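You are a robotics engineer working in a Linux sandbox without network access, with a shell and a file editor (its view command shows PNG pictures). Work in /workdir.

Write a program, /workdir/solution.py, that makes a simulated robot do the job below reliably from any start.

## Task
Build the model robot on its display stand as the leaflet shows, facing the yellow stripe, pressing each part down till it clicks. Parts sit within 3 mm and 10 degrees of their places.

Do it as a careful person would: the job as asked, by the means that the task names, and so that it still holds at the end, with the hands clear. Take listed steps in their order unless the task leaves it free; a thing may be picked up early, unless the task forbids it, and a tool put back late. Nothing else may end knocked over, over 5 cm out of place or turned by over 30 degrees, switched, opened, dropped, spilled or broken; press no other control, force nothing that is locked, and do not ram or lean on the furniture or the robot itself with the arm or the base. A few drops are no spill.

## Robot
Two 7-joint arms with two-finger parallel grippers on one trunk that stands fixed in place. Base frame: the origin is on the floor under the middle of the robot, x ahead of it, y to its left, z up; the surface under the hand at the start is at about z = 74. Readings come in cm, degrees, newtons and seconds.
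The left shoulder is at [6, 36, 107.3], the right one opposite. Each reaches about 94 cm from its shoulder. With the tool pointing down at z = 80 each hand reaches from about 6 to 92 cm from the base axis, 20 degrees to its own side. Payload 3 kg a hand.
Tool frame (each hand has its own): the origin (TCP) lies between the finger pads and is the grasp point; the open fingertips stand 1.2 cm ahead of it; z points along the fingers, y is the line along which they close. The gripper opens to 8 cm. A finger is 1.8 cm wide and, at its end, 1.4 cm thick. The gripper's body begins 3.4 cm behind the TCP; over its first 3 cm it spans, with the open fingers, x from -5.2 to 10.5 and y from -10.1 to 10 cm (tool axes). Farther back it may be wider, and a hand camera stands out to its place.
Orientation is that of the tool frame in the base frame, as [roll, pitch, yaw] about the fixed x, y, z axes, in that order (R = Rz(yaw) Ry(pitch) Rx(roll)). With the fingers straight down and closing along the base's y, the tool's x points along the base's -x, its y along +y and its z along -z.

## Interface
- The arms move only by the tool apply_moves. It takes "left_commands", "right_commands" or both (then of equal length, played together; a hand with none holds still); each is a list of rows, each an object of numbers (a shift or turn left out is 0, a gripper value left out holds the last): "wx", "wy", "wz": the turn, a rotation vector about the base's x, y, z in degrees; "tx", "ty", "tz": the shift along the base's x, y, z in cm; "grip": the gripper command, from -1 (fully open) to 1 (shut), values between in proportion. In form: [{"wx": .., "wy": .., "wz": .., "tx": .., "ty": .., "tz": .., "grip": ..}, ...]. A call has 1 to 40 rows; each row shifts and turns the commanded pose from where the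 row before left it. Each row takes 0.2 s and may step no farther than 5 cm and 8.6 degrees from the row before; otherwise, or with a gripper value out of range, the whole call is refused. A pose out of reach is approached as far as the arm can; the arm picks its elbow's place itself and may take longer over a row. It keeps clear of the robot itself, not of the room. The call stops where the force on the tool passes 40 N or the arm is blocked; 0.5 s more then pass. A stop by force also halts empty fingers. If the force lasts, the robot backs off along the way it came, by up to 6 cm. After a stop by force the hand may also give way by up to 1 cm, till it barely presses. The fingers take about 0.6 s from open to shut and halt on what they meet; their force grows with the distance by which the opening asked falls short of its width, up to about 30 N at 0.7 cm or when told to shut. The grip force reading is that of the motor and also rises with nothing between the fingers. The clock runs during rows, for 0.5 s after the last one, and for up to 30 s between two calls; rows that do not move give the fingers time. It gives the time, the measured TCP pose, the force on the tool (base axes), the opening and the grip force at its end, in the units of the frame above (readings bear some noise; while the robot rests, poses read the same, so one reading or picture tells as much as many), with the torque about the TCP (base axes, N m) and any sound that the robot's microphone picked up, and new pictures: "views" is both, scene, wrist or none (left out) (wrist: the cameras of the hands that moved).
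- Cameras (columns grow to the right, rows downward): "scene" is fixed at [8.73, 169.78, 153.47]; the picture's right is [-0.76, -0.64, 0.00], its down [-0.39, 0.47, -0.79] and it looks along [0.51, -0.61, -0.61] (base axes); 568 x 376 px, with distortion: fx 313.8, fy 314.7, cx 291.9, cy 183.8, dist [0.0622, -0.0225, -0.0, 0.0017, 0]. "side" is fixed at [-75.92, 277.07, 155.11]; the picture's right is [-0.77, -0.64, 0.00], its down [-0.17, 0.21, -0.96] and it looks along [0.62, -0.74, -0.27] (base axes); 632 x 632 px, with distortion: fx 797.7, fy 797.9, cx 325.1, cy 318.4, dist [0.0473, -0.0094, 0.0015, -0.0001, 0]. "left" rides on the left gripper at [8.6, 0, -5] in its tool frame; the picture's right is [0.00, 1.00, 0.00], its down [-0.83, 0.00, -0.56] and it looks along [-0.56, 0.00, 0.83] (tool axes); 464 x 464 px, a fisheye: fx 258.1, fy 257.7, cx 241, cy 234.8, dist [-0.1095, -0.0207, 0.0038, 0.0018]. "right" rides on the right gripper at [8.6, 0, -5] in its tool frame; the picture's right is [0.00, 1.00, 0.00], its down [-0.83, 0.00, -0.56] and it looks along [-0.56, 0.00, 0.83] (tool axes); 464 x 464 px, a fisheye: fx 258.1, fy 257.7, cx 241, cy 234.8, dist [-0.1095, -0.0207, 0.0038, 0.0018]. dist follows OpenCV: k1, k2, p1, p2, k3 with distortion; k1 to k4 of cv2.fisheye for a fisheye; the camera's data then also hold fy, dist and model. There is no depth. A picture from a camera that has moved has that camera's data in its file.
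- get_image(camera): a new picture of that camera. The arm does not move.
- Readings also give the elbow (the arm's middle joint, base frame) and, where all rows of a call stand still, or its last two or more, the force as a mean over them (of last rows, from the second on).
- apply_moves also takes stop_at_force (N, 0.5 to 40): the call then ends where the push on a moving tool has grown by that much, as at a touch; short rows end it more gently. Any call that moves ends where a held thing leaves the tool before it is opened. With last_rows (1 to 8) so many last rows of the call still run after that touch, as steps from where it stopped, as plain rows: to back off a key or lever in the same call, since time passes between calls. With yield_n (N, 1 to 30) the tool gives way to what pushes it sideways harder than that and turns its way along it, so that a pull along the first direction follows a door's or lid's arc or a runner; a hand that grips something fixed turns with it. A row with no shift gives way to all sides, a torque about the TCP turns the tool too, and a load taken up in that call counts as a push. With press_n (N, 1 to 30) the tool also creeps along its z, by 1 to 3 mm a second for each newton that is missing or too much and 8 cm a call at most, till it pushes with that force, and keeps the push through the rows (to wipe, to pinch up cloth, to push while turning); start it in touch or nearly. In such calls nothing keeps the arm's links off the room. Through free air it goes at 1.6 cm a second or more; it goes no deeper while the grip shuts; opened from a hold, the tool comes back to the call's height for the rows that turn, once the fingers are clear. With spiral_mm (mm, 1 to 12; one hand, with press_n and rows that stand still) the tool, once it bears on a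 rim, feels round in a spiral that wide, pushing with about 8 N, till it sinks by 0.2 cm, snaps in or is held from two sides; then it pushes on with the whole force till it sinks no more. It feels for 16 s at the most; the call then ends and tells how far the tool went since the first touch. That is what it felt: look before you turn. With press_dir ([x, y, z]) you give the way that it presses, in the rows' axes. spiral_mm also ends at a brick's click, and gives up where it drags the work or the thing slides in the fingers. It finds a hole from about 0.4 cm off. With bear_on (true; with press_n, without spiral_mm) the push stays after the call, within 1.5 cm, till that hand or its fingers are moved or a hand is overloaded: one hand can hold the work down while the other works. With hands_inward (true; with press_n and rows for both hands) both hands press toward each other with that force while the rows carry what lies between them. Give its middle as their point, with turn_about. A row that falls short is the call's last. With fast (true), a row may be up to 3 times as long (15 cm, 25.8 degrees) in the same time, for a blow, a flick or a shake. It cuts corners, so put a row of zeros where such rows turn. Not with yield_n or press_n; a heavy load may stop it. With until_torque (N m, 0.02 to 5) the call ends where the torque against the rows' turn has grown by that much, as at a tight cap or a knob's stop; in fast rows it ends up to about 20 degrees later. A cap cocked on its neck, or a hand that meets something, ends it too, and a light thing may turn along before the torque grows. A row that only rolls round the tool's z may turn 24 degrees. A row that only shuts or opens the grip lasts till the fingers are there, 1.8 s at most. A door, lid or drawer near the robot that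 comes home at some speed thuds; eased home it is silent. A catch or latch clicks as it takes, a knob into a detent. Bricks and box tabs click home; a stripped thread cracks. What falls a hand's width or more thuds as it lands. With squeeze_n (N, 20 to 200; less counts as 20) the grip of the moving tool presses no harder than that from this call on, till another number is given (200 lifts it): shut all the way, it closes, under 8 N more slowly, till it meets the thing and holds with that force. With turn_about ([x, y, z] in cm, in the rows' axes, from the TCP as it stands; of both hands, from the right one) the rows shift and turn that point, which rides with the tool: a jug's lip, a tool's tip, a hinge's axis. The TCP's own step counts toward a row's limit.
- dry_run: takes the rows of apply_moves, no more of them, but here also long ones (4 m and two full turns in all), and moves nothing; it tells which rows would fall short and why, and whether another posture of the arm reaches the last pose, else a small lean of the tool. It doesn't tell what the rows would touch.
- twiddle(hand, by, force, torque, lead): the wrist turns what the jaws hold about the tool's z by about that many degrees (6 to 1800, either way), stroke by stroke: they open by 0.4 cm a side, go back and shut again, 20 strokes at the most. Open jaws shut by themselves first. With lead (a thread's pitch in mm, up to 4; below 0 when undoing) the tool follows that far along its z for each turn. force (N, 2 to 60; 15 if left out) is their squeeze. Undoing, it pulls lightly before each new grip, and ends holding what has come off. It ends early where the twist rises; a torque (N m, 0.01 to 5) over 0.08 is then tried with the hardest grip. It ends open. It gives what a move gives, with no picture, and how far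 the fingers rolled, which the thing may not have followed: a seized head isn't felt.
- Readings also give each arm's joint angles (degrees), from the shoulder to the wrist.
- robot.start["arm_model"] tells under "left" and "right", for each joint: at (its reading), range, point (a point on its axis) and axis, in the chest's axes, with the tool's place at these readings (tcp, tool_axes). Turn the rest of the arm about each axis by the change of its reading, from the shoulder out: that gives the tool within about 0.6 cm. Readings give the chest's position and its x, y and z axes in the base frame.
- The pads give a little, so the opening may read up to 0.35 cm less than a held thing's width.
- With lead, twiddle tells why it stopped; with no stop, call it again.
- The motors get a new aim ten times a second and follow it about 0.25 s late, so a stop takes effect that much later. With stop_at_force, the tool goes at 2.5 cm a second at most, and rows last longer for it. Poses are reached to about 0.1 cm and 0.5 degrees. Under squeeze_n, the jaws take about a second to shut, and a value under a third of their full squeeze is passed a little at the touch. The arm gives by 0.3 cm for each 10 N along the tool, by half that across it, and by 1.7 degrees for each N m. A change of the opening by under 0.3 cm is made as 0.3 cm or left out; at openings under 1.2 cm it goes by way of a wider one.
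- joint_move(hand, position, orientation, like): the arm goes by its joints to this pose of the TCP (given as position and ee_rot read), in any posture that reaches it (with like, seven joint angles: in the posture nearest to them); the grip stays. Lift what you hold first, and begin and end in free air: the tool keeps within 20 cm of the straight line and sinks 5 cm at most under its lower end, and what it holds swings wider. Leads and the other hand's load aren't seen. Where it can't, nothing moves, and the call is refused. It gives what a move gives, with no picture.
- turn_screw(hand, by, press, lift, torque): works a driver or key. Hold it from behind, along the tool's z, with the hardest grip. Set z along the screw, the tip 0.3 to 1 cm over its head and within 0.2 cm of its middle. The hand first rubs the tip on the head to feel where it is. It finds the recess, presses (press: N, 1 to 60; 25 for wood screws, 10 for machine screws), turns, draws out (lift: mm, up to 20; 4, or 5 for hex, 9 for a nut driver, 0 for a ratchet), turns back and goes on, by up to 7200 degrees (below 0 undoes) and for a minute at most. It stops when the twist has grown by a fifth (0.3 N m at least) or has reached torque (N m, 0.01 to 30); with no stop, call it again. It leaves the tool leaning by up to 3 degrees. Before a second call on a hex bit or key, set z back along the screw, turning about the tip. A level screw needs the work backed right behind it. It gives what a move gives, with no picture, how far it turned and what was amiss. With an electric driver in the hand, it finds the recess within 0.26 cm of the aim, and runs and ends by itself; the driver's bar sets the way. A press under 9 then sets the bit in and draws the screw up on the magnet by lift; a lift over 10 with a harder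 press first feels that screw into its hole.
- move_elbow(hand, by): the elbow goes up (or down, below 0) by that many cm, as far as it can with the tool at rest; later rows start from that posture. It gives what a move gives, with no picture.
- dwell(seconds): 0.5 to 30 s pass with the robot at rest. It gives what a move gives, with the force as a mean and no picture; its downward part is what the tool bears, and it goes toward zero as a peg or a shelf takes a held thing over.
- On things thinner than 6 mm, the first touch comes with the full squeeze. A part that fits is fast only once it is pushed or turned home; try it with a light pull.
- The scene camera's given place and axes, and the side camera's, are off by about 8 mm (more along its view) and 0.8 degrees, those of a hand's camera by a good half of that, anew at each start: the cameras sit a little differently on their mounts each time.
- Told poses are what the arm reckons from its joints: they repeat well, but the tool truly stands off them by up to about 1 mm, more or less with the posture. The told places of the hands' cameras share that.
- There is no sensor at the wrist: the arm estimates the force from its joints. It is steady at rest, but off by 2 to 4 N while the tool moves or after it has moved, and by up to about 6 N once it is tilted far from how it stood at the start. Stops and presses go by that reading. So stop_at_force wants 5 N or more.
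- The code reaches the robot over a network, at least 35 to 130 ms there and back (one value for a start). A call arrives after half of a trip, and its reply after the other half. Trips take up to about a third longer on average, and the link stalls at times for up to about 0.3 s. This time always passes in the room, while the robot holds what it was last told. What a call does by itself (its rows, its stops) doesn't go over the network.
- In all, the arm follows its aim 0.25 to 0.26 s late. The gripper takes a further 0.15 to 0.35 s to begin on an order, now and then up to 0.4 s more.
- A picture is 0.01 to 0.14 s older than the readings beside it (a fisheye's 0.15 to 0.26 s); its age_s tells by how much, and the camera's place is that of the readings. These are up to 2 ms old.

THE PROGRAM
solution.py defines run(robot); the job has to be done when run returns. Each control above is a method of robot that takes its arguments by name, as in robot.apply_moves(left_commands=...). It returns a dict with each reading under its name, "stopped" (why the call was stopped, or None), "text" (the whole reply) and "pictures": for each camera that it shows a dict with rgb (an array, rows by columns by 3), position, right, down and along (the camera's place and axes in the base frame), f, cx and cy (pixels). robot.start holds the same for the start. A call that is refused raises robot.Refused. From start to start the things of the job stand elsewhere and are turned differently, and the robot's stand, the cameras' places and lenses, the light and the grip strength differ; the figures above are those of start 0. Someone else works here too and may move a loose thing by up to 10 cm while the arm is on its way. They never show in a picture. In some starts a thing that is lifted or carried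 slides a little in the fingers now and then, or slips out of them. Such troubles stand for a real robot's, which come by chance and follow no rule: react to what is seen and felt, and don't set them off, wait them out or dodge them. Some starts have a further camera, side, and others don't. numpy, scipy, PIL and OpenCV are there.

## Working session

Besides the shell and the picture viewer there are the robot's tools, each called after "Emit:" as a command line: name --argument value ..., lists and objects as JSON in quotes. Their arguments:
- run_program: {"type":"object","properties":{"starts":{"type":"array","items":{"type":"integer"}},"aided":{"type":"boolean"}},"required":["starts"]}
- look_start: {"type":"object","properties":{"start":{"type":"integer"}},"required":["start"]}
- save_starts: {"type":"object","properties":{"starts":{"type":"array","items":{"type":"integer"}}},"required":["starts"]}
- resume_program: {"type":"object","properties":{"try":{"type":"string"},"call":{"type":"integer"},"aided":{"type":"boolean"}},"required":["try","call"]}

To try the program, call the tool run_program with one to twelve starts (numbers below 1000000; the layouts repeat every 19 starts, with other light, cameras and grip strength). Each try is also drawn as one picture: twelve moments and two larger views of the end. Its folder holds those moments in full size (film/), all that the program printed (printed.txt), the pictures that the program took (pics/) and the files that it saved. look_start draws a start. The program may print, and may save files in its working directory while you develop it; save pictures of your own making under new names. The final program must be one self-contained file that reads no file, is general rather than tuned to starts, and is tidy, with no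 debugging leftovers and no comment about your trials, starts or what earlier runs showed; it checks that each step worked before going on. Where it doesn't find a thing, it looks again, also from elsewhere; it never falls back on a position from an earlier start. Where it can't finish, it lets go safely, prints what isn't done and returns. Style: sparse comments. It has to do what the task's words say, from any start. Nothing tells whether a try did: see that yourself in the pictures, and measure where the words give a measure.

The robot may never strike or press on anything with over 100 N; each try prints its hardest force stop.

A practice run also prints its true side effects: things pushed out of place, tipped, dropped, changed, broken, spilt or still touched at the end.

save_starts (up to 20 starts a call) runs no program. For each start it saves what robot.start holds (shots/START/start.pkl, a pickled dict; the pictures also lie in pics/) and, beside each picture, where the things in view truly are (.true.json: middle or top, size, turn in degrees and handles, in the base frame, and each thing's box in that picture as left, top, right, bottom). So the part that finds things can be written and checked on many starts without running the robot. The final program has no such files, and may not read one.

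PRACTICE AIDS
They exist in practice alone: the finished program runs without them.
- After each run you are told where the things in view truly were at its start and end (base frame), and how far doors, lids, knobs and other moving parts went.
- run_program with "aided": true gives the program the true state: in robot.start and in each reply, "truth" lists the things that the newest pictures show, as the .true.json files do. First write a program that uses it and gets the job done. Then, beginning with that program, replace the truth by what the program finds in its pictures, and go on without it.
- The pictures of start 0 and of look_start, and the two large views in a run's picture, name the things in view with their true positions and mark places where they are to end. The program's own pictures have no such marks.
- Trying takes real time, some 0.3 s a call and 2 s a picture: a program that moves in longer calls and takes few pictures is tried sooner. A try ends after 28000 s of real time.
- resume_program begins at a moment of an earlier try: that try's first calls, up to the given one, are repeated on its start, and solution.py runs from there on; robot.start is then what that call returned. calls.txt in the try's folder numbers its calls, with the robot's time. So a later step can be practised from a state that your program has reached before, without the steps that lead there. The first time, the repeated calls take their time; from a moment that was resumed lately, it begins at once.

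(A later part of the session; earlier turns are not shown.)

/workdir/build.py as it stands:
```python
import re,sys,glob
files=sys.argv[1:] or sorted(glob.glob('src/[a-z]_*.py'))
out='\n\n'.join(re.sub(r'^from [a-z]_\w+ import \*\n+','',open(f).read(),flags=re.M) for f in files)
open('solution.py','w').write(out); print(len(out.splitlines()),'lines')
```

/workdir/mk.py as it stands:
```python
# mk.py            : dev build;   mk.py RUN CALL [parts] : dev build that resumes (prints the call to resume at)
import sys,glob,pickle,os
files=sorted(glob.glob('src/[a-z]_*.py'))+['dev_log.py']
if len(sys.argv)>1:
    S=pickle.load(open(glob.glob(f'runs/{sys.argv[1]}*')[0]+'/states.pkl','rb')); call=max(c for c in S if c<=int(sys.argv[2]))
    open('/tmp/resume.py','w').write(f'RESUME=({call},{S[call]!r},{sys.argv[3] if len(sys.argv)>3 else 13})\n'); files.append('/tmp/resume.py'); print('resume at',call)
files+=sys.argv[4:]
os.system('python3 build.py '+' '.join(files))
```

Emit:
resume_program --try "029_start127" --call 561 --aided true

```text
start 127: the program ran to its end; ended at 1183 s after 136 calls; force stops 0; side effects: none; picture: runs/032_start127/film.png
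truly, at the start (base frame, cm): red trimmed leg middle [62.5, -3.9, 76.4], turned 28.0 degrees; green trimmed leg middle [77.1, -33.3, 76.3], turned 42.0 degrees; robot waist middle [72.4, 23.7, 76.0], turned 23.0 degrees; robot chest middle [74.7, 15.1, 77.3], turned -86.0 degrees; robot backpack middle [61.9, 28.5, 75.8], turned 44.0 degrees; red trimmed arm middle [72.7, 2.7, 76.7], turned -114.0 degrees; red shoulder guard middle [62.8, 7.5, 75.6], turned 151.0 degrees; green trimmed arm middle [70.7, -24.2, 76.2], turned 130.0 degrees; green shoulder guard middle [62.0, -49.4, 75.6], turned 91.0 degrees; robot head middle [77.2, -44.2, 76.4], turned -115.0 degrees; yellow beacon middle [78.3, -25.1, 75.5], turned -38.0 degrees; robot shield middle [67.8, -52.4, 75.9], turned 36.0 degrees; robot mallet middle [62.4, -34.2, 75.6], turned 7.0 degrees; calculator clear button middle [84.1, 9.1, 75.6], slid to -0.0 (shut 0.0, open 0.2); calculator zero button middle [84.1, 6.4, 75.6], slid to -0.0 (shut 0.0, open 0.2); calculator equals button middle [84.1, 3.7, 75.6], slid to -0.0 (shut 0.0, open 0.2)
truly, at the end (base frame, cm): red trimmed leg middle [71.5, -7.7, 80.0], turned -90.0 degrees; green trimmed leg middle [71.5, -12.3, 80.0], turned -90.0 degrees; robot waist middle [72.1, -10.0, 84.2], turned -90.0 degrees; robot chest middle [72.9, -10.0, 87.3], turned -90.0 degrees; robot backpack middle [75.0, -10.0, 88.3], turned -90.0 degrees; red trimmed arm middle [69.9, -5.3, 86.1], turned -90.0 degrees; red shoulder guard middle [62.8, 7.5, 75.6], turned 151.0 degrees; green trimmed arm middle [70.0, -14.7, 86.1], turned -90.0 degrees; green shoulder guard middle [62.0, -49.4, 75.6], turned 91.0 degrees; robot head middle [72.2, -10.0, 90.7], turned -90.0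 degrees; yellow beacon middle [72.2, -10.0, 92.7], turned 161.0 degrees; robot shield middle [67.8, -52.4, 75.9], turned 36.0 degrees; robot mallet middle [62.5, -34.2, 75.6], turned 7.0 degrees; wind-up radio crank middle [73.9, 45.8, 83.9], turned to -0.0 degrees (shut 0.0, open 360.0); spares drawer middle [68.1, -80.4, 102.4], slid to 0.0 (shut 0.0, open 9.5); washers drawer middle [68.1, -80.4, 108.3], slid to 0.0 (shut 0.0, open 9.5)
truly, parts that move: calculator clear button slides from 0 (shut) to 2 (open) mm: -0 at the start, -0 to -0 on the way, -0 at the end; calculator zero button slides from 0 (shut) to 2 (open) mm: -0 at the start, -0 to -0 on the way, -0 at the end; calculator equals button slides from 0 (shut) to 2 (open) mm: -0 at the start, -0 to -0 on the way, -0 at the end; right pencil drawer slides from 0 (shut) to 300 (open) mm: 0 at the start, 0 to 0 on the way, 0 at the end; wind-up radio crank turns from 0 (shut) to 360 (open) degrees: -0 at the start, -0 to -0 on the way, -0 at the end; calculator plus button slides from 0 (shut) to 2 (open) mm: -0 at the start, -0 to -0 on the way, -0 at the end; spares drawer slides from 0 (shut) to 95 (open) mm: 0 at the start, 0 to 0 on the way, 0 at the end; washers drawer slides from 0 (shut) to 95 (open) mm: 0 at the start, 0 to 0 on the way, 0 at the end
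built 9 calls 697 pictures 21 cpu 95 min 6 MB 244
```

```bash
cd /workdir; head -80 runs/032_start127/trace.txt | cut -c1-220
```

```text
[561] BEACON t 904 cpu 0
[568]    elbow right 15 -> 15 tool [0.  0.1] 1s
[569]   search [0, 1] beacon missing ['beacon'] best 0 off {} 1s
[569]   search [0, 1] beacon missing [] best 1.01 off {'beacon': 0.1} 1s
[576]   search [2, 3] beacon missing [] best 1.05 off {'beacon': 0.1} 1s
[582]    STOP row 14 (right hand): the force on the tool changed by as much as was asked [array([-1.,  2.,  4.])]
[584]   shove True ('right', array([ 80.31, -16.61,  77.15]), array([ 0.  ,  0.5 , -0.87]), array([-5.  , -8.66,  0.  ]))
[588]    elbow right 17 -> 17 tool [0. 0.] 1s
[592]   search [5, 6] beacon missing [] best 1.01 off {'beacon': 0.1} 1s
[602]   seized right close x [0.29 1.07 1.25] [-0.3 -0.9  0.3] w 1.56 1.39 like [1.02]
[604]    inspect right [8] socket [0.05 0.08 0.05] rot [-0.  -1.2  0.1] [1.16]
[604]   plan right lay 20.4 tilt 15 10s
[604]   lay
[607]    inspect right [9] socket [ 0.   -0.08 -0.02] rot [-0.  -0.8  0. ] [1.06]
[617]   search [10, 11] beacon missing [] best 0.92 off {'beacon': 0.1} 1s
[627]   seized right close x [0.26 0.97 1.5 ] [-0.3 -1.   0. ] w 1.6 1.32 like [0.96]
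[629]    inspect right [13] socket [-0.03 -0.04 -0.15] rot [-0.1 -4.3  0.8] [0.79, 0.67, 0.73, 0.76, -0.37, -0.19, 0.75, 0.62]
[629]   plan right lay 20.5 tilt 4 11s
[629]   lay
[632]    inspect right [14] socket [-0.01  0.04  0.01] rot [ 0.   0.8 -0. ] [0.84, 0.93, 0.79, 0.81, -0.33, -0.21, 0.6]
[642]   search [15, 16] beacon missing [] best 0.98 off {'beacon': 0.1} 1s
[649]   seized right close x [0.23 0.85 1.53] [-0.3 -0.9 -0.3] w 1.6 1.39 like [0.96]
[651]    inspect right [18] socket [-0.01  0.02 -0.02] rot [ 0.  -0.6  0. ] [0.67, 0.66, 0.58, 0.63, -0.37, -0.12, 0.64]
[651]   plan right seat 6.8 tilt 76 2s
[654]    inspect right [19] socket [ 0.   -0.01 -0.01] rot [ 0.  -1.3  0.1] [1.17]
[654]    stand [-0.01  0.08  0.51] [1.01] pin [-0.01  0.02  0.01]
[657]    inspect right [20] socket [-0.    0.01 -0.01] rot [ 0.  -0.3  0. ] [1.01]
[657]    stand [ 0.01 -0.06 -0.77] [0.76] pin [-0.03  0.03 -0.02]
[679]    bear 4 at [0.02 0.08 0.11] F [-1.  0.  5.]  n 18
[692]     heard: snap
[692]    bear 32 at [-0.    0.1  -0.04] F [-3.  1. 18.] snap n 13
[692]       rungs 0.00|-1,1,5 ; -0.01|-1,0,7 ; -0.01|-0,0,7 ; -0.02|-0,1,9 ; -0.03|-2,0,11 ; -0.03|-2,1,11 ; -0.03|-1,1,11 ; -0.04|-1,1,13 ; -0.05|-1,1,15 ; -0.06|-1,1,15 ; -0.06|-2,1,17 ; -0.07|-2,1,17 ; -0.16|-3,1,18
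```

View /workdir/runs/032_start127/film.png

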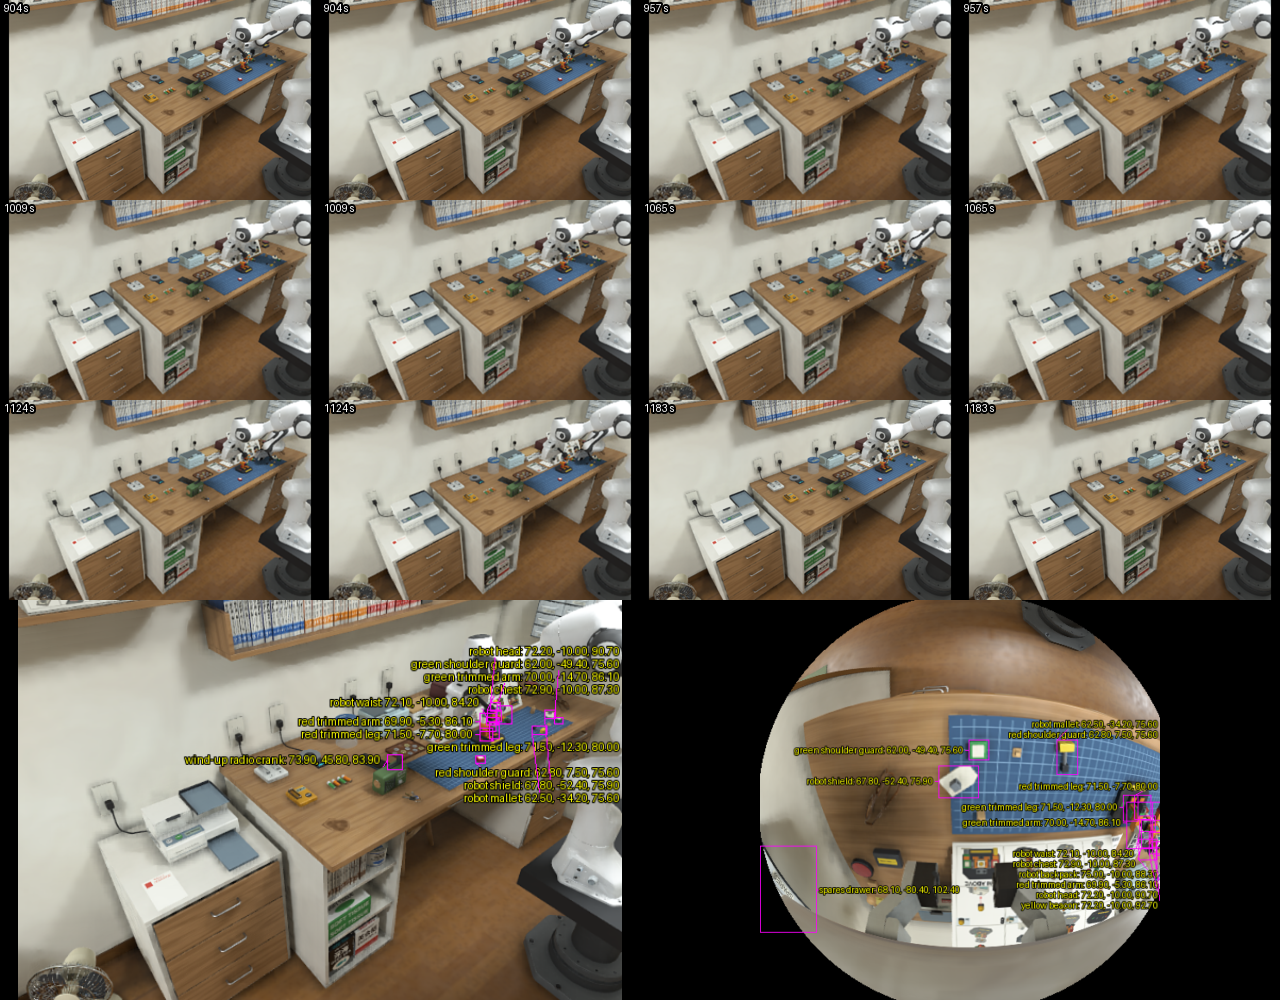

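```bash
cd /workdir; grep -c "survey" runs/029*/trace.txt; grep -n -E "^\[[0-9]+\] [A-Z]|survey|TROUBLE" runs/029_start128/trace.txt | cut -c1-200; grep -A45 "SHIELD" runs/029_start128/trace.txt | cut -c1-200
```

```text
runs/029_start126/trace.txt:0
runs/029_start127/trace.txt:19
runs/029_start128/trace.txt:3
runs/029_start129/trace.txt:1
runs/029_start130/trace.txt:0
runs/029_start131/trace.txt:0
runs/029_start132/trace.txt:1
runs/029_start133/trace.txt:0
runs/029_start134/trace.txt:0
runs/029_start135/trace.txt:0
runs/029_start136/trace.txt:0
runs/029_start137/trace.txt:0
2:[49] GREEN LEG t 78 cpu 41
5:[56]   survey
8:[81]   survey
28:[170] RED LEG t 345 cpu 144
47:[236] WAIST t 452 cpu 152
61:[286] CHEST t 530 cpu 157
74:[334] BACKPACK t 594 cpu 161
96:[408] GREEN ARM t 710 cpu 170
103:[431]  TROUBLE the stand is not where it was [0.3, 0.3]
115:[499] RED ARM t 864 cpu 198
137:[582] HEAD t 1014 cpu 220
153:[639] BEACON t 1092 cpu 226
172:[717] GREEN GUARD t 1247 cpu 270
187:[778] RED GUARD t 1376 cpu 296
201:[840] MALLET t 1489 cpu 313
222:[924] SHIELD t 1650 cpu 349
228:[946]  TROUBLE no grasp reaches the shield [0.46, 0.41, 0.38]
234:[965]  TROUBLE no grasp reaches the shield [0.45, 0.39, 0.37]
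235:[965]   survey
[924] SHIELD t 1650 cpu 349
[934]    elbow left 20 -> 6 tool [0.02 0.1 ] 1s
[935]   search [140, 141] shield missing ['shield'] best 0.49 off {} 12s
[935]   search [140, 141] shield missing [] best 0.74 off {'shield': 44.9} 2s
[945]    elbow right 50 -> 23 tool [0.04 0.  ] 1s
[946]   search [142, 143] shield missing [] best 0.79 off {'shield': 46.4} 12s
[946]  TROUBLE no grasp reaches the shield [0.46, 0.41, 0.38]
[950]    elbow right 19 -> 6 tool [0.09 0.1 ] 1s
[954]   search [144, 145] shield missing ['shield'] best 0.69 off {} 12s
[954]   search [144, 145] shield missing [] best 0.68 off {'shield': 60.4} 7s
[964]    elbow left 17 -> 17 tool [0. 0.] 1s
[965]   search [146, 147] shield missing [] best 0.64 off {'shield': 58.4} 13s
[965]  TROUBLE no grasp reaches the shield [0.45, 0.39, 0.37]
[965]   survey
[988]   search [148, 149, 150, 151, 152, 153] shield missing [] best 1.26 off {'shield': 0.1} 4s
[995]   search [154, 155] shield missing [] best 1.19 off {'shield': 0.1} 2s
[1002]   seized right close x [-0.   0.5  0.5] [-0. -1.  0.] w 1.54 1.56 like [1.11]
[1004]    inspect right [157] socket [ 0.01 -0.    0.  ] rot [0.1 2.  0. ] [0.84]
[1004]   plan right pass 11.8 tilt 45 3s
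[1004]   hand_over
[1007]    inspect right [158] socket [-0.07 -0.04  0.1 ] rot [-1.3 13.6 -1.2] [0.53, 0.32, 0.54, 0.49, 0.11, 0.44, 0.4, 0.48]
[1007]   plan right pass 12.6 tilt 60 3s
[1007]   hand_over
[1010]    inspect right [159] socket [ 0.2   0.03 -0.23] rot [ -0.4 -10.5   0.8] [0.54, 0.44, 0.44, 0.5, 0.2, 0.32, 0.5, 0.41]
[1010]   plan right pass 12.1 tilt 60 2s
[1010]   hand_over
[1013]    inspect right [160] socket [-0.03  0.06 -0.11] rot [-1.2  6.5  0.9] [0.52, 0.35, 0.53, 0.46, 0.25, 0.39, 0.45, 0.44]
[1013]   plan right pass 12.3 tilt 45 2s
[1013]   hand_over
[1016]    elbow right 54 -> 29 tool [0.08 0.54] 1s
[1017]    inspect right [161] socket [ 0.02 -0.07  0.12] rot [-1.1 -7.6 -2.3] [0.63, 0.56, 0.49, 0.65, 0.2, 0.36, 0.64, 0.52]
[1017]   plan right pass 12.1 tilt 60 2s
[1017]   hand_over
[1020]    inspect right [162] socket [ 0.02 -0.02  0.01] rot [ 0.1 -0.3  0.2] [0.47, 0.31, 0.52, 0.47, 0.22, 0.39, 0.43]
[1025]    inspect right [163, 164] socket [0.03 0.01 0.04] rot [ 3.  -3.6  1.4] [0.64, 0.39, 0.47, 0.64, 0.18, 0.04, 0.21, 0.51]
[1029]   seized left close y [-0.  -1.3  3.5] [ 0.  0. -1.] w 0.4 0.42 like [0.51]
[1033]    inspect left [165, 166] socket [-0.    0.   -0.11] rot [-0.6 -0.2 -0. ] [0.78]
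[1036]   plan left seat 5.1 tilt 1 2s
[1041]   brace 1.0 [ 7.   -3.49  5.52] [-1.   0.  -0.2] 1.8 look 166 off 7
[1043]    inspect left [167, 168] socket [-0.01 -0.04  0.  ] rot [1.8 0.6 0.1] [0.75]
[1043]    stand [-0.04  0.06  0.12] [0.93] pin [0.   0.01 0.04]
[1045]    inspect left [169] socket [-0.   -0.02 -0.01] rot [-0.2 -0.1 -0.2] [0.62, 0.62, 0.61, 0.68, 0.53, 0.52, 0.52]
[1045]    stand [-0.01 -0.   -0.02] [0.84] pin [-0.    0.02  0.01]
[1058]    bear 4 at [0.03 0.   0.55] F [1. 0. 5.]  n 8
[1060]    bear 6 at [0.03 0.01 0.55] F [1. 1. 7.]  n 2
[1074]    bear 4 at [-0.04 -0.02  0.54] F [-0.  0.  6.]  n 11
```

```bash
cd /workdir; head -30 runs/029_start128/trace.txt | cut -c1-260; python3 mk.py 029_start128 50 1
```

```text
[49]   search [1, 2, 3, 4, 5, 6, 7, 8, 9, 10, 11, 12, 13, 14] 13 missing [] best 1.14 off {} 27s
[49] GREEN LEG t 78 cpu 41
[56]   search [15, 16] green leg missing ['green leg'] best 0.23 off {} 2s
[56]   search [15, 16] green leg missing ['green leg'] best 0.23 off {} 3s
[56]   survey
[81]   search [15, 16, 17, 18, 19, 20, 21, 22] 13 missing ['green leg'] best 1.1 off {'shield': 58.2} 36s
[81]   search [15, 16] green leg missing ['green leg'] best 0.23 off {} 3s
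[81]   survey
[105]   search [15, 16, 23, 24, 25, 26, 27, 28] 13 missing [] best 1.2 off {'shield': 54.9} 50s
[112]   search [29, 30] green leg missing [] best 0.94 off {'green leg': 0.1} 1s
[121]   seized left close y [ 0.6  -0.62  0.68] [-1.  -0.  -0.3] w 4.76 4.79 like [0.99]
[123]    inspect left [32] socket [-0.02 -0.01  0.01] rot [ 0.6 -0.5  0.2] [0.82]
[123]   plan left pass 5.9 tilt 30 1s
[123]   hand_over
[126]    inspect left [33] socket [ 0.02  0.06 -0.02] rot [-0.1  0.6 -0. ] [0.85]
[131]    inspect left [34, 35] socket [-0.01 -0.02 -0.01] rot [-0.2  0.1 -0.5] [0.9]
[134]   seized right close y [-0.13 -0.17  4.36] [ 0.3  0.  -1. ] w 3.25 3.26 like [0.9]
[138]    inspect right [36, 37] socket [-0.06 -0.02 -0.01] rot [ 0.1 -0.6  0.1] [0.79]
[141]   plan right seat 0.8 tilt 16 0s
[144]    inspect right [38] socket [0.08 0.08 0.03] rot [-0.4  0.6 -0.1] [0.87]
[144]    stand [0.   0.   0.02] [0.91] pin [-0.02  0.02  0.01]
[146]    inspect right [39] socket [-0.    0.01 -0.02] rot [0.2 0.3 0. ] [0.89]
[146]    stand [-0.    0.   -0.15] [0.93] pin [ 0.    0.01 -0.01]
[161]    bear 4 at [0.02 0.04 0.17] F [-0. -1.  9.]  n 11
[167]     heard: snap
[167]    bear 32 at [0.   0.02 0.04] F [-6. -4. 21.] snap n 6
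[167]       rungs -0.01|-3,-2,12 ; -0.01|-2,-2,13 ; -0.01|-2,-2,16 ; -0.02|-3,-3,18 ; -0.03|-4,-3,20 ; -0.13|-6,-4,21
[170] RED LEG t 345 cpu 144
[180]   search [40, 41] red leg missing [] best 0.86 off {'red leg': 0.0} 1s
[187]   seized left close y [ 0.37 -0.62  0.42] [-1.   0.   0.3] w 4.76 4.79 like [0.96]
2579 lines
resume at 49
```

Emit:
resume_program --try "029_start128" --call 49 --aided true

```text
start 128: the program ran to its end; ended at 261 s after 107 calls; force stops 0; side effects: none; picture: runs/033_start128/film.png
truly, at the start (base frame, cm): red trimmed leg middle [40.7, -2.3, 76.4], turned 161.0 degrees; green trimmed leg middle [44.5, -11.8, 76.3], turned -83.0 degrees; robot waist middle [51.7, 19.2, 76.0], turned 66.0 degrees; robot chest middle [59.5, 29.6, 77.3], turned -138.0 degrees; robot backpack middle [44.1, 34.8, 75.8], turned -144.0 degrees; red trimmed arm middle [54.6, 9.3, 76.7], turned 136.0 degrees; red shoulder guard middle [46.7, 10.7, 75.6], turned 13.0 degrees; green trimmed arm middle [53.3, -39.9, 76.2], turned -140.0 degrees; green shoulder guard middle [40.6, -29.2, 75.3], turned 90.0 degrees; robot head middle [62.4, -23.9, 76.4], turned -100.0 degrees; yellow beacon middle [46.3, -36.6, 75.6], turned 32.0 degrees; robot shield middle [55.0, -45.9, 75.9], turned -140.0 degrees; robot mallet middle [45.3, -42.7, 75.6], turned -95.0 degrees; robot leaflet middle [77.0, -30.3, 87.3], turned -90.0 degrees; calculator clear button middle [69.1, 14.1, 75.6], slid to -0.0 (shut 0.0, open 0.2); calculator zero button middle [69.1, 11.4, 75.6], slid to -0.0 (shut 0.0, open 0.2)
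truly, at the end (base frame, cm): red trimmed leg middle [40.7, -2.3, 76.4], turned 161.0 degrees; green trimmed leg middle [56.4, -7.3, 80.0], turned -90.0 degrees; robot waist middle [51.7, 19.2, 76.0], turned 66.0 degrees; robot chest middle [59.5, 29.6, 77.3], turned -138.0 degrees; robot backpack middle [44.1, 34.8, 75.8], turned -144.0 degrees; red trimmed arm middle [54.6, 9.3, 76.7], turned 136.0 degrees; red shoulder guard middle [46.7, 10.7, 75.6], turned 13.0 degrees; green trimmed arm middle [53.3, -39.9, 76.2], turned -140.0 degrees; green shoulder guard middle [40.6, -29.2, 75.3], turned 90.0 degrees; robot head middle [62.4, -23.9, 76.4], turned -100.0 degrees; yellow beacon middle [46.3, -36.6, 75.6], turned 30.0 degrees; robot shield middle [55.0, -45.9, 75.9], turned -140.0 degrees; robot mallet middle [45.3, -42.7, 75.6], turned -95.0 degrees; wind-up radio crank middle [61.3, 47.8, 83.9], turned to -0.0 degrees (shut 0.0, open 360.0); spares drawer middle [53.1, -75.4, 102.4], slid to 0.0 (shut 0.0, open 9.5); washers drawer middle [53.1, -75.4, 108.3], slid to 0.0 (shut 0.0, open 9.5)
truly, parts that move: calculator clear button slides from 0 (shut) to 2 (open) mm: -0 at the start, -0 to -0 on the way, -0 at the end; calculator zero button slides from 0 (shut) to 2 (open) mm: -0 at the start, -0 to -0 on the way, -0 at the end; spares drawer slides from 0 (shut) to 95 (open) mm: 0 at the start, 0 to 0 on the way, 0 at the end; calculator plus button slides from 0 (shut) to 2 (open) mm: -0 at the start, -0 to -0 on the way, -0 at the end; calculator equals button slides from 0 (shut) to 2 (open) mm: -0 at the start, -0 to -0 on the way, -0 at the end; wind-up radio crank turns from 0 (shut) to 360 (open) degrees: -0 at the start, -0 to -0 on the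 way, -0 at the end; wind-up radio mode switch slides from 0 (shut) to 16 (open) mm: 0 at the start, 0 to 0 on the way, 0 at the end; washers drawer slides from 0 (shut) to 95 (open) mm: 0 at the start, 0 to 0 on the way, 0 at the end
built 1 calls 156 pictures 21 cpu 31 min 3 MB 233
```

```bash
cd /workdir; head -30 runs/033_start128/trace.txt | cut -c1-260; python3 mk.py; rm -rf src_bak6; cp -r src src_bak6
```

```text
[49] GREEN LEG t 78 cpu 0
[56]   search [0, 1] green leg missing ['green leg'] best 0.22 off {} 2s
[56]   search [0, 1] green leg missing ['green leg'] best 0.29 off {} 3s
[56]   survey
[81]   search [0, 1, 2, 3, 4, 5, 6, 7] green leg missing ['green leg'] best 0.29 off {} 13s
[88]   search [8, 9] green leg missing [] best 0.96 off {'green leg': 0.1} 1s
[95]   search [10, 11] green leg missing [] best 0.85 off {'green leg': 0.1} 1s
[105]   seized left close y [ 0.6  -0.62  0.68] [-1.   0.  -0.3] w 4.76 4.79 like [0.93]
[107]    inspect left [13] socket [-0.04  0.02 -0.02] rot [ 0.6 -0.3  0.4] [0.89]
[107]   plan left pass 5.9 tilt 30 1s
[107]   hand_over
[110]    inspect left [14] socket [-0.01 -0.03  0.01] rot [-0.3 -0.1 -0.4] [0.76]
[115]    inspect left [15, 16] socket [0.03 0.02 0.  ] rot [-0.1  0.1 -0.2] [0.88]
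[118]   seized right close y [-0.13 -0.17  4.36] [ 0.3  0.  -1. ] w 3.25 3.26 like [0.88]
[122]    inspect right [17, 18] socket [-0.04  0.01  0.03] rot [ 0.2 -0.4 -0.1] [0.79]
[125]   plan right seat 0.8 tilt 15 0s
[128]    inspect right [19] socket [ 0.03  0.05 -0.02] rot [-0.4  0.4  0.1] [0.89]
[128]    stand [-0.01  0.   -0.13] [0.92] pin [-0.03 -0.    0.02]
[130]    inspect right [20] socket [-0.02 -0.02 -0.  ] rot [-0.  -0.2  0.4] [0.89]
[130]    stand [0.01 0.   0.07] [0.95] pin [-0.02  0.01  0.02]
[145]    bear 4 at [-0.06  0.05  0.21] F [ 1. -2.  5.]  n 11
[150]     heard: snap
[150]    bear 32 at [-0.01  0.03  0.06] F [-6. -7. 19.] snap n 5
[150]       rungs -0.01|0,-3,8 ; -0.03|-1,-4,10 ; -0.04|-2,-4,12 ; -0.05|-3,-5,17 ; -0.15|-6,-7,19
2576 lines
```

Emit:
run_program --starts '[138,139,140,141,142,143,144,145,146,147,148,149]' --aided true

```text
start 138: the program ran to its end; ended at 2314 s after 1257 calls; force stops 0; side effects: none; picture: runs/034_start138/film.png
truly, at the start (base frame, cm): red trimmed leg middle [65.8, 6.7, 76.4], turned -106.0 degrees; green trimmed leg middle [62.9, -28.7, 76.3], turned 73.0 degrees; robot waist middle [64.3, 16.2, 76.0], turned 18.0 degrees; robot chest middle [69.1, 34.3, 77.3], turned -100.0 degrees; robot backpack middle [65.4, 46.6, 75.8], turned -56.0 degrees; red trimmed arm middle [78.2, 19.4, 78.1], turned -84.0 degrees; red shoulder guard middle [65.7, 24.0, 75.6], turned -155.0 degrees; green trimmed arm middle [78.0, -15.4, 76.2], turned -19.0 degrees; green shoulder guard middle [77.8, -8.7, 75.6], turned 33.0 degrees; robot head middle [68.1, -4.5, 76.4], turned -174.0 degrees; yellow beacon middle [60.1, -25.5, 74.9], turned -138.0 degrees; robot shield middle [84.9, -20.4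, 75.9], turned 137.0 degrees; robot mallet middle [64.5, -35.1, 75.6], turned 79.0 degrees; robot leaflet middle [97.9, -18.0, 87.3], turned -90.0 degrees; folded glasses middle [73.2, -53.8, 76.1], turned -11.0 degrees; spares drawer middle [73.1, -65.4, 102.4], slid to 0.0 (shut 0.0, open 9.5)
truly, at the end (base frame, cm): red trimmed leg middle [76.6, 7.3, 80.0], turned -90.0 degrees; green trimmed leg middle [76.6, 2.7, 80.0], turned -90.0 degrees; robot waist middle [77.1, 5.0, 84.2], turned -90.0 degrees; robot chest middle [78.0, 5.0, 87.3], turned -90.0 degrees; robot backpack middle [80.0, 5.0, 88.3], turned -91.0 degrees; red trimmed arm middle [75.0, 9.7, 86.1], turned -89.0 degrees; red shoulder guard middle [77.2, 10.3, 89.5], turned -90.0 degrees; green trimmed arm middle [75.0, 0.3, 86.1], turned -90.0 degrees; green shoulder guard middle [77.2, -0.3, 89.5], turned 90.0 degrees; robot head middle [77.2, 5.0, 90.7], turned -90.0 degrees; yellow beacon middle [77.2, 5.0, 92.7], turned 109.0 degrees; robot shield middle [72.1, -0.5, 84.5], turned -92.0 degrees; robot mallet middle [72.5, 10.5, 87.3], turned -90.0 degrees; wind-up radio crank middle [79.7, 56.1, 83.9], turned to -0.0 degrees (shut 0.0, open 360.0); spares drawer middle [73.1, -65.4, 102.4], slid to 0.0 (shut 0.0, open 9.5); washers drawer middle [73.1, -65.4, 108.3], slid to 0.0 (shut 0.0, open 9.5)
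truly, parts that move: spares drawer slides from 0 (shut) to 95 (open) mm: 0 at the start, 0 to 0 on the way, 0 at the end; washers drawer slides from 0 (shut) to 95 (open) mm: 0 at the start, 0 to 0 on the way, 0 at the end; cells drawer slides from 0 (shut) to 95 (open) mm: -0 at the start, -0 to -0 on the way, -0 at the end; calculator plus button slides from 0 (shut) to 2 (open) mm: -0 at the start, -0 to -0 on the way, -0 at the end; calculator clear button slides from 0 (shut) to 2 (open) mm: -0 at the start, -0 to -0 on the way, -0 at the end; calculator zero button slides from 0 (shut) to 2 (open) mm: -0 at the start, -0 to -0 on the way, -0 at the end; calculator equals button slides from 0 (shut) to 2 (open) mm: -0 at the start, -0 to -0 on the way, -0 at the end; wind-up radio crank turns from 0 (shut) to 360 (open) degrees: -0 at the start, -0 to -0 on the way, -0 at the end
All parts are on the model.
built 13 calls 1257 pictures 206 cpu 558 min 55 MB 316

start 139: the program ran to its end; ended at 1925 s after 1103 calls; force stops 0; side effects: none; picture: runs/034_start139/film.png
truly, at the start (base frame, cm): red trimmed leg middle [44.8, -2.1, 76.4], turned 167.0 degrees; green trimmed leg middle [61.6, -39.1, 76.3], turned 77.0 degrees; robot waist middle [51.3, 17.9, 76.0], turned 107.0 degrees; robot chest middle [59.7, 15.1, 77.3], turned -86.0 degrees; robot backpack middle [64.1, 23.1, 75.8], turned -144.0 degrees; red trimmed arm middle [49.2, 8.5, 76.7], turned -116.0 degrees; red shoulder guard middle [42.0, 18.5, 75.6], turned 165.0 degrees; green trimmed arm middle [57.6, -26.9, 76.2], turned 102.0 degrees; green shoulder guard middle [43.5, -30.0, 75.6], turned -154.0 degrees; robot head middle [54.9, -54.9, 76.2], turned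 -27.0 degrees; yellow beacon middle [66.9, -25.8, 74.7], turned -13.0 degrees; robot shield middle [45.2, -47.8, 75.9], turned -135.0 degrees; robot mallet middle [64.6, -34.2, 75.6], turned -45.0 degrees; robot leaflet middle [77.9, -33.0, 87.3], turned -90.0 degrees; display stand middle [57.0, -10.0, 75.8], turned -90.0 degrees; blue craft board middle [53.5, -10.0, 76.2], turned -90.0 degrees
truly, at the end (base frame, cm): red trimmed leg middle [56.6, -7.8, 80.0], turned -89.0 degrees; green trimmed leg middle [56.6, -12.4, 80.0], turned -89.0 degrees; robot waist middle [57.1, -10.1, 84.2], turned -89.0 degrees; robot chest middle [57.9, -10.1, 87.3], turned -90.0 degrees; robot backpack middle [60.0, -10.1, 88.4], turned -90.0 degrees; red trimmed arm middle [55.0, -5.4, 86.1], turned -90.0 degrees; red shoulder guard middle [57.2, -4.8, 89.5], turned -90.0 degrees; green trimmed arm middle [55.0, -14.7, 86.1], turned -90.0 degrees; green shoulder guard middle [57.2, -15.4, 89.5], turned 91.0 degrees; robot head middle [57.2, -10.1, 90.7], turned -90.0 degrees; yellow beacon middle [57.2, -10.1, 92.7], turned 161.0 degrees; robot shield middle [52.1, -15.6, 84.5], turned -88.0 degrees; robot mallet middle [52.5, -4.6, 87.3], turned -90.0 degrees; wind-up radio crank middle [61.1, 46.2, 83.9], turned to -0.0 degrees (shut 0.0, open 360.0); spares drawer middle [53.1, -80.4, 102.4], slid to 0.0 (shut 0.0, open 9.5); washers drawer middle [53.1, -80.4, 108.3], slid to 0.0 (shut 0.0, open 9.5)
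truly, parts that move: spares drawer slides from 0 (shut) to 95 (open) mm: 0 at the start, 0 to 0 on the way, 0 at the end; washers drawer slides from 0 (shut) to 95 (open) mm: 0 at the start, 0 to 0 on the way, 0 at the end; calculator plus button slides from 0 (shut) to 2 (open) mm: -0 at the start, -0 to -0 on the way, -0 at the end; calculator clear button slides from 0 (shut) to 2 (open) mm: -0 at the start, -0 to -0 on the way, -0 at the end; calculator zero button slides from 0 (shut) to 2 (open) mm: -0 at the start, -0 to -0 on the way, -0 at the end; calculator equals button slides from 0 (shut) to 2 (open) mm: -0 at the start, -0 to -0 on the way, -0 at the end; wind-up radio crank turns from 0 (shut) to 360 (open) degrees: -0 at the start, -0 to -0 on the way, -0 at the end; cash box right dial turns from 0 (shut) to 324 (open) degrees: 0 at the start, 0 to 0 on the way, 0 at the end
All parts are on the model.
built 13 calls 1103 pictures 165 cpu 389 min 45 MB 303

start 140: the program ran to its end; ended at 1783 s after 985 calls; force stops 0; side effects: none; picture: runs/034_start140/film.png
truly, at the start (base frame, cm): red trimmed leg middle [40.5, -1.4, 75.8], turned 169.0 degrees; green trimmed leg middle [54.8, -22.6, 76.3], turned 23.0 degrees; robot waist middle [61.6, 22.4, 76.0], turned 99.0 degrees; robot chest middle [43.5, 34.5, 77.3], turned 87.0 degrees; robot backpack middle [66.4, 36.1, 75.8], turned 40.0 degrees; red trimmed arm middle [43.3, 8.2, 76.7], turned -139.0 degrees; red shoulder guard middle [52.7, 31.6, 75.6], turned -13.0 degrees; green trimmed arm middle [41.9, -10.7, 75.9], turned 170.0 degrees; green shoulder guard middle [50.8, -13.8, 75.6], turned -79.0 degrees; robot head middle [44.2, -39.8, 76.4], turned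 56.0 degrees; yellow beacon middle [43.6, -26.5, 75.5], turned -1.0 degrees; robot shield middle [56.1, -37.3, 75.9], turned 6.0 degrees; robot mallet middle [64.0, -25.0, 75.6], turned -93.0 degrees; robot leaflet middle [77.9, -23.0, 87.3], turned -90.0 degrees; calculator clear button middle [69.1, 19.1, 75.6], slid to -0.0 (shut 0.0, open 0.2); five hundred yen coin middle [70.5, 28.1, 74.5], turned 0.0 degrees
truly, at the end (base frame, cm): red trimmed leg middle [56.6, 2.3, 80.0], turned -90.0 degrees; green trimmed leg middle [56.6, -2.3, 80.0], turned -89.0 degrees; robot waist middle [57.1, 0.0, 84.2], turned -90.0 degrees; robot chest middle [57.9, 0.0, 87.3], turned -89.0 degrees; robot backpack middle [60.0, 0.0, 88.4], turned -89.0 degrees; red trimmed arm middle [54.9, 4.7, 86.1], turned -89.0 degrees; red shoulder guard middle [57.1, 5.3, 89.5], turned -90.0 degrees; green trimmed arm middle [55.0, -4.7, 86.1], turned -90.0 degrees; green shoulder guard middle [57.2, -5.3, 89.5], turned -90.0 degrees; robot head middle [57.2, 0.0, 90.7], turned -90.0 degrees; yellow beacon middle [57.2, 0.0, 92.7], turned -114.0 degrees; robot shield middle [52.1, -5.5, 84.5], turned -90.0 degrees; robot mallet middle [52.4, 5.5, 87.3], turned -90.0 degrees; wind-up radio crank middle [58.5, 55.6, 83.9], turned to -0.0 degrees (shut 0.0, open 360.0); spares drawer middle [53.1, -70.4, 102.4], slid to 0.0 (shut 0.0, open 9.5); washers drawer middle [53.1, -70.4, 108.3], slid to 0.0 (shut 0.0, open 9.5)
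truly, parts that move: calculator clear button slides from 0 (shut) to 2 (open) mm: -0 at the start, -0 to -0 on the way, -0 at the end; calculator plus button slides from 0 (shut) to 2 (open) mm: -0 at the start, -0 to -0 on the way, -0 at the end; calculator zero button slides from 0 (shut) to 2 (open) mm: -0 at the start, -0 to -0 on the way, -0 at the end; calculator equals button slides from 0 (shut) to 2 (open) mm: -0 at the start, -0 to -0 on the way, -0 at the end; wind-up radio crank turns from 0 (shut) to 360 (open) degrees: -0 at the start, -0 to -0 on the way, -0 at the end; wind-up radio mode switch slides from 0 (shut) to 16 (open) mm: 0 at the start, 0 to 0 on the way, 0 at the end; spares drawer slides from 0 (shut) to 95 (open) mm: 0 at the start, 0 to 0 on the way, 0 at the end; washers drawer slides from 0 (shut) to 95 (open) mm: 0 at the start, 0 to 0 on the way, 0 at the end
All parts are on the model.
built 13 calls 985 pictures 143 cpu 350 min 44 MB 279

start 141: the program ran to its end; ended at 1854 s after 1034 calls; force stops 0; side effects: none; picture: runs/034_start141/film.png
truly, at the start (base frame, cm): red trimmed leg middle [42.9, 2.4, 76.4], turned 28.0 degrees; green trimmed leg middle [54.6, -36.8, 76.3], turned 6.0 degrees; robot waist middle [40.5, -3.7, 75.7], turned 90.0 degrees; robot chest middle [64.0, 17.6, 77.3], turned -58.0 degrees; robot backpack middle [59.4, 32.7, 75.8], turned -101.0 degrees; red trimmed arm middle [51.7, 2.0, 76.7], turned -175.0 degrees; red shoulder guard middle [41.6, 25.5, 75.6], turned -167.0 degrees; green trimmed arm middle [52.9, -24.0, 76.2], turned 4.0 degrees; green shoulder guard middle [57.0, -46.7, 75.6], turned -118.0 degrees; robot head middle [63.7, -49.1, 76.4],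 turned -179.0 degrees; yellow beacon middle [64.3, -39.6, 75.5], turned 37.0 degrees; robot shield middle [40.9, -32.0, 75.8], turned -116.0 degrees; robot mallet middle [46.8, -46.7, 75.6], turned 59.0 degrees; calculator clear button middle [69.1, 9.1, 75.6], slid to -0.0 (shut 0.0, open 0.2); calculator zero button middle [69.1, 6.4, 75.6], slid to -0.0 (shut 0.0, open 0.2); calculator one button middle [71.6, 9.1, 75.6], slid to -0.0 (shut 0.0, open 0.2)
truly, at the end (base frame, cm): red trimmed leg middle [56.7, -7.8, 80.0], turned -90.0 degrees; green trimmed leg middle [56.7, -12.4, 80.0], turned -90.0 degrees; robot waist middle [57.2, -10.1, 84.2], turned -90.0 degrees; robot chest middle [58.0, -10.1, 87.3], turned -90.0 degrees; robot backpack middle [60.0, -10.1, 88.4], turned -90.0 degrees; red trimmed arm middle [55.0, -5.4, 86.1], turned -90.0 degrees; red shoulder guard middle [57.2, -4.8, 89.5], turned 91.0 degrees; green trimmed arm middle [55.1, -14.8, 86.1], turned -89.0 degrees; green shoulder guard middle [57.3, -15.4, 89.5], turned 90.0 degrees; robot head middle [57.2, -10.1, 90.7], turned -89.0 degrees; yellow beacon middle [57.2, -10.1, 92.7], turned 113.0 degrees; robot shield middle [52.2, -15.6, 84.5], turned -90.0 degrees; robot mallet middle [52.5, -4.6, 87.3], turned -90.0 degrees; wind-up radio crank middle [60.9, 41.7, 83.9], turned to -0.0 degrees (shut 0.0, open 360.0); folded glasses middle [53.0, -62.6, 76.1], turned 14.0 degrees; spares drawer middle [53.1, -80.4, 102.4], slid to 0.0 (shut 0.0, open 9.5)
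truly, parts that move: calculator clear button slides from 0 (shut) to 2 (open) mm: -0 at the start, -0 to -0 on the way, -0 at the end; calculator zero button slides from 0 (shut) to 2 (open) mm: -0 at the start, -0 to -0 on the way, -0 at the end; calculator one button slides from 0 (shut) to 2 (open) mm: -0 at the start, -0 to -0 on the way, -0 at the end; calculator plus button slides from 0 (shut) to 2 (open) mm: -0 at the start, -0 to -0 on the way, -0 at the end; calculator equals button slides from 0 (shut) to 2 (open) mm: -0 at the start, -0 to -0 on the way, -0 at the end; wind-up radio crank turns from 0 (shut) to 360 (open) degrees: -0 at the start, -0 to -0 on the way, -0 at the end; wind-up radio mode switch slides from 0 (shut) to 16 (open) mm: 0 at the start, 0 to 0 on the way, 0 at the end; right pencil drawer slides from 0 (shut) to 300 (open) mm: 0 at the start, 0 to 0 on the way, 0 at the end
All parts are on the model.
built 13 calls 1034 pictures 152 cpu 314 min 43 MB 271

start 142: the program ran to its end; ended at 1538 s after 968 calls; force stops 0; side effects: none; picture: runs/034_start142/film.png
truly, at the start (base frame, cm): red trimmed leg middle [53.1, 15.3, 76.4], turned 1.0 degrees; green trimmed leg middle [53.7, -12.2, 76.3], turned -134.0 degrees; robot waist middle [54.2, 25.5, 76.0], turned 179.0 degrees; robot chest middle [63.5, 26.0, 77.3], turned 96.0 degrees; robot backpack middle [54.9, 38.9, 75.8], turned -12.0 degrees; red trimmed arm middle [48.8, 6.2, 76.1], turned 177.0 degrees; red shoulder guard middle [51.9, 30.7, 75.6], turned 41.0 degrees; green trimmed arm middle [62.1, -44.6, 75.9], turned -122.0 degrees; green shoulder guard middle [70.1, -15.2, 75.6], turned -82.0 degrees; robot head middle [52.7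, -39.0, 76.4], turned 4.0 degrees; yellow beacon middle [57.1, -23.8, 75.5], turned -49.0 degrees; robot shield middle [70.7, -26.3, 75.9], turned 137.0 degrees; robot mallet middle [63.0, -22.5, 75.6], turned -34.0 degrees; blue craft board middle [63.5, 0.0, 76.2], turned -90.0 degrees; display stand middle [67.0, 0.0, 75.8], turned -90.0 degrees; robot leaflet middle [87.9, -23.0, 87.3], turned -90.0 degrees
truly, at the end (base frame, cm): red trimmed leg middle [66.6, 2.3, 80.0], turned -90.0 degrees; green trimmed leg middle [66.6, -2.3, 80.0], turned -90.0 degrees; robot waist middle [67.1, 0.0, 84.2], turned -90.0 degrees; robot chest middle [67.9, 0.0, 87.3], turned -90.0 degrees; robot backpack middle [70.0, 0.0, 88.3], turned -89.0 degrees; red trimmed arm middle [64.9, 4.7, 86.1], turned -89.0 degrees; red shoulder guard middle [67.1, 5.3, 89.5], turned -90.0 degrees; green trimmed arm middle [65.0, -4.7, 86.1], turned -89.0 degrees; green shoulder guard middle [67.2, -5.3, 89.5], turned -90.0 degrees; robot head middle [67.2, 0.0, 90.7], turned -90.0 degrees; yellow beacon middle [67.2, 0.0, 92.7], turned 158.0 degrees; robot shield middle [62.1, -5.5, 84.5], turned -91.0 degrees; robot mallet middle [62.4, 5.4, 87.3], turned -90.0 degrees; wind-up radio crank middle [70.8, 57.0, 83.9], turned to -0.0 degrees (shut 0.0, open 360.0); spares drawer middle [63.1, -70.4, 102.4], slid to 0.0 (shut 0.0, open 9.5); washers drawer middle [63.1, -70.4, 108.3], slid to 0.0 (shut 0.0, open 9.5)
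truly, parts that move: spares drawer slides from 0 (shut) to 95 (open) mm: 0 at the start, 0 to 0 on the way, 0 at the end; washers drawer slides from 0 (shut) to 95 (open) mm: 0 at the start, 0 to 0 on the way, 0 at the end; cells drawer slides from 0 (shut) to 95 (open) mm: -0 at the start, -0 to -0 on the way, -0 at the end; calculator plus button slides from 0 (shut) to 2 (open) mm: -0 at the start, -0 to -0 on the way, -0 at the end; calculator clear button slides from 0 (shut) to 2 (open) mm: -0 at the start, -0 to -0 on the way, -0 at the end; calculator zero button slides from 0 (shut) to 2 (open) mm: -0 at the start, -0 to -0 on the way, -0 at the end; calculator equals button slides from 0 (shut) to 2 (open) mm: -0 at the start, -0 to -0 on the way, -0 at the end; wind-up radio crank turns from 0 (shut) to 360 (open) degrees: -0 at the start, -0 to -0 on the way, -0 at the end
All parts are on the model.
built 13 calls 968 pictures 134 cpu 184 min 35 MB 262

start 143: the program ran to its end; ended at 1618 s after 996 calls; force stops 0; side effects: none; picture: runs/034_start143/film.png
truly, at the start (base frame, cm): red trimmed leg middle [60.6, 21.8, 76.4], turned -19.0 degrees; green trimmed leg middle [50.0, -27.5, 75.9], turned -180.0 degrees; robot waist middle [74.0, 14.7, 76.0], turned 114.0 degrees; robot chest middle [64.8, 30.9, 77.3], turned 93.0 degrees; robot backpack middle [65.8, 38.9, 75.8], turned 114.0 degrees; red trimmed arm middle [55.1, -3.9, 76.7], turned 157.0 degrees; red shoulder guard middle [56.6, 9.1, 75.6], turned -73.0 degrees; green trimmed arm middle [64.7, -17.2, 76.2], turned -2.0 degrees; green shoulder guard middle [74.0, -15.6, 75.6], turned 158.0 degrees; robot head middle [50.4, -17.8, 76.1], turned 77.0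 degrees; yellow beacon middle [73.6, -33.7, 75.5], turned -10.0 degrees; robot shield middle [64.8, -37.0, 75.9], turned -105.0 degrees; robot mallet middle [64.8, -26.5, 75.6], turned -67.0 degrees; blue craft board middle [63.5, 0.0, 76.2], turned -90.0 degrees; display stand middle [67.0, 0.0, 75.8], turned -90.0 degrees; wind-up radio crank middle [68.4, 51.5, 83.9], turned to -0.0 degrees (shut 0.0, open 360.0)
truly, at the end (base frame, cm): red trimmed leg middle [66.7, 2.3, 80.0], turned -90.0 degrees; green trimmed leg middle [66.7, -2.3, 80.0], turned -90.0 degrees; robot waist middle [67.2, 0.0, 84.2], turned -90.0 degrees; robot chest middle [68.0, 0.0, 87.3], turned -90.0 degrees; robot backpack middle [70.1, 0.0, 88.3], turned -90.0 degrees; red trimmed arm middle [65.1, 4.7, 86.1], turned -90.0 degrees; red shoulder guard middle [67.3, 5.3, 89.5], turned -90.0 degrees; green trimmed arm middle [65.1, -4.6, 86.1], turned -91.0 degrees; green shoulder guard middle [67.3, -5.3, 89.5], turned -90.0 degrees; robot head middle [67.3, 0.0, 90.7], turned -90.0 degrees; yellow beacon middle [67.3, 0.0, 92.7], turned -154.0 degrees; robot shield middle [62.2, -5.4, 84.5], turned -90.0 degrees; robot mallet middle [62.6, 5.5, 87.3], turned -90.0 degrees; wind-up radio crank middle [68.4, 51.5, 83.9], turned to -0.0 degrees (shut 0.0, open 360.0); spares drawer middle [63.1, -70.4, 102.4], slid to 0.0 (shut 0.0, open 9.5); washers drawer middle [63.1, -70.4, 108.3], slid to 0.0 (shut 0.0, open 9.5)
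truly, parts that move: wind-up radio crank turns from 0 (shut) to 360 (open) degrees: -0 at the start, -0 to -0 on the way, -0 at the end; spares drawer slides from 0 (shut) to 95 (open) mm: 0 at the start, 0 to 0 on the way, 0 at the end; washers drawer slides from 0 (shut) to 95 (open) mm: 0 at the start, 0 to 0 on the way, 0 at the end; cells drawer slides from 0 (shut) to 95 (open) mm: -0 at the start, -0 to -0 on the way, -0 at the end; calculator plus button slides from 0 (shut) to 2 (open) mm: -0 at the start, -0 to -0 on the way, -0 at the end; calculator clear button slides from 0 (shut) to 2 (open) mm: -0 at the start, -0 to -0 on the way, -0 at the end; calculator zero button slides from 0 (shut) to 2 (open) mm: -0 at the start, -0 to -0 on the way, -0 at the end; calculator equals button slides from 0 (shut) to 2 (open) mm: -0 at the start, -0 to -0 on the way, -0 at the end
All parts are on the model.
built 13 calls 996 pictures 134 cpu 209 min 37 MB 264

start 144: the program ran to its end; ended at 1887 s after 1059 calls; force stops 0; side effects: none; picture: runs/034_start144/film.png
truly, at the start (base frame, cm): red trimmed leg middle [54.5, 1.9, 75.4], turned 140.0 degrees; green trimmed leg middle [57.5, -22.8, 76.3], turned 50.0 degrees; robot waist middle [76.1, 3.1, 76.0], turned 34.0 degrees; robot chest middle [74.0, 22.5, 77.3], turned -100.0 degrees; robot backpack middle [58.9, 31.5, 75.8], turned -8.0 degrees; red trimmed arm middle [58.5, -14.0, 76.7], turned 138.0 degrees; red shoulder guard middle [61.3, 7.2, 75.6], turned 47.0 degrees; green trimmed arm middle [58.9, -46.1, 76.2], turned 38.0 degrees; green shoulder guard middle [69.2, -36.1, 75.6], turned -113.0 degrees; robot head middle [79.4, -21.7, 76.4], turned -6.0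 degrees; yellow beacon middle [82.3, -44.4, 74.9], turned 54.0 degrees; robot shield middle [55.7, -34.9, 75.8], turned -57.0 degrees; robot mallet middle [78.8, -51.5, 75.6], turned 69.0 degrees; wind-up radio crank middle [73.8, 42.1, 83.9], turned to -0.0 degrees (shut 0.0, open 360.0); blue craft board middle [68.5, -10.0, 76.2], turned -90.0 degrees; wind-up radio mode switch middle [70.3, 43.1, 77.1], slid to 0.0 (shut 0.0, open 1.6)
truly, at the end (base frame, cm): red trimmed leg middle [71.7, -7.6, 80.0], turned -90.0 degrees; green trimmed leg middle [71.7, -12.2, 80.0], turned -90.0 degrees; robot waist middle [72.2, -9.9, 84.2], turned -90.0 degrees; robot chest middle [73.0, -9.9, 87.3], turned -90.0 degrees; robot backpack middle [75.1, -9.9, 88.3], turned -90.0 degrees; red trimmed arm middle [70.1, -5.2, 86.1], turned -90.0 degrees; red shoulder guard middle [72.3, -4.6, 89.5], turned 90.0 degrees; green trimmed arm middle [70.1, -14.6, 86.1], turned -90.0 degrees; green shoulder guard middle [72.3, -15.2, 89.5], turned -91.0 degrees; robot head middle [72.3, -9.9, 90.7], turned -90.0 degrees; yellow beacon middle [72.3, -9.9, 92.7], turned -81.0 degrees; robot shield middle [67.2, -15.4, 84.5], turned -89.0 degrees; robot mallet middle [67.6, -4.4, 87.3], turned -89.0 degrees; wind-up radio crank middle [73.8, 42.1, 83.9], turned to -0.0 degrees (shut 0.0, open 360.0); spares drawer middle [68.1, -80.4, 102.4], slid to 0.0 (shut 0.0, open 9.5); folded glasses middle [64.3, -64.9, 76.1], turned 36.0 degrees
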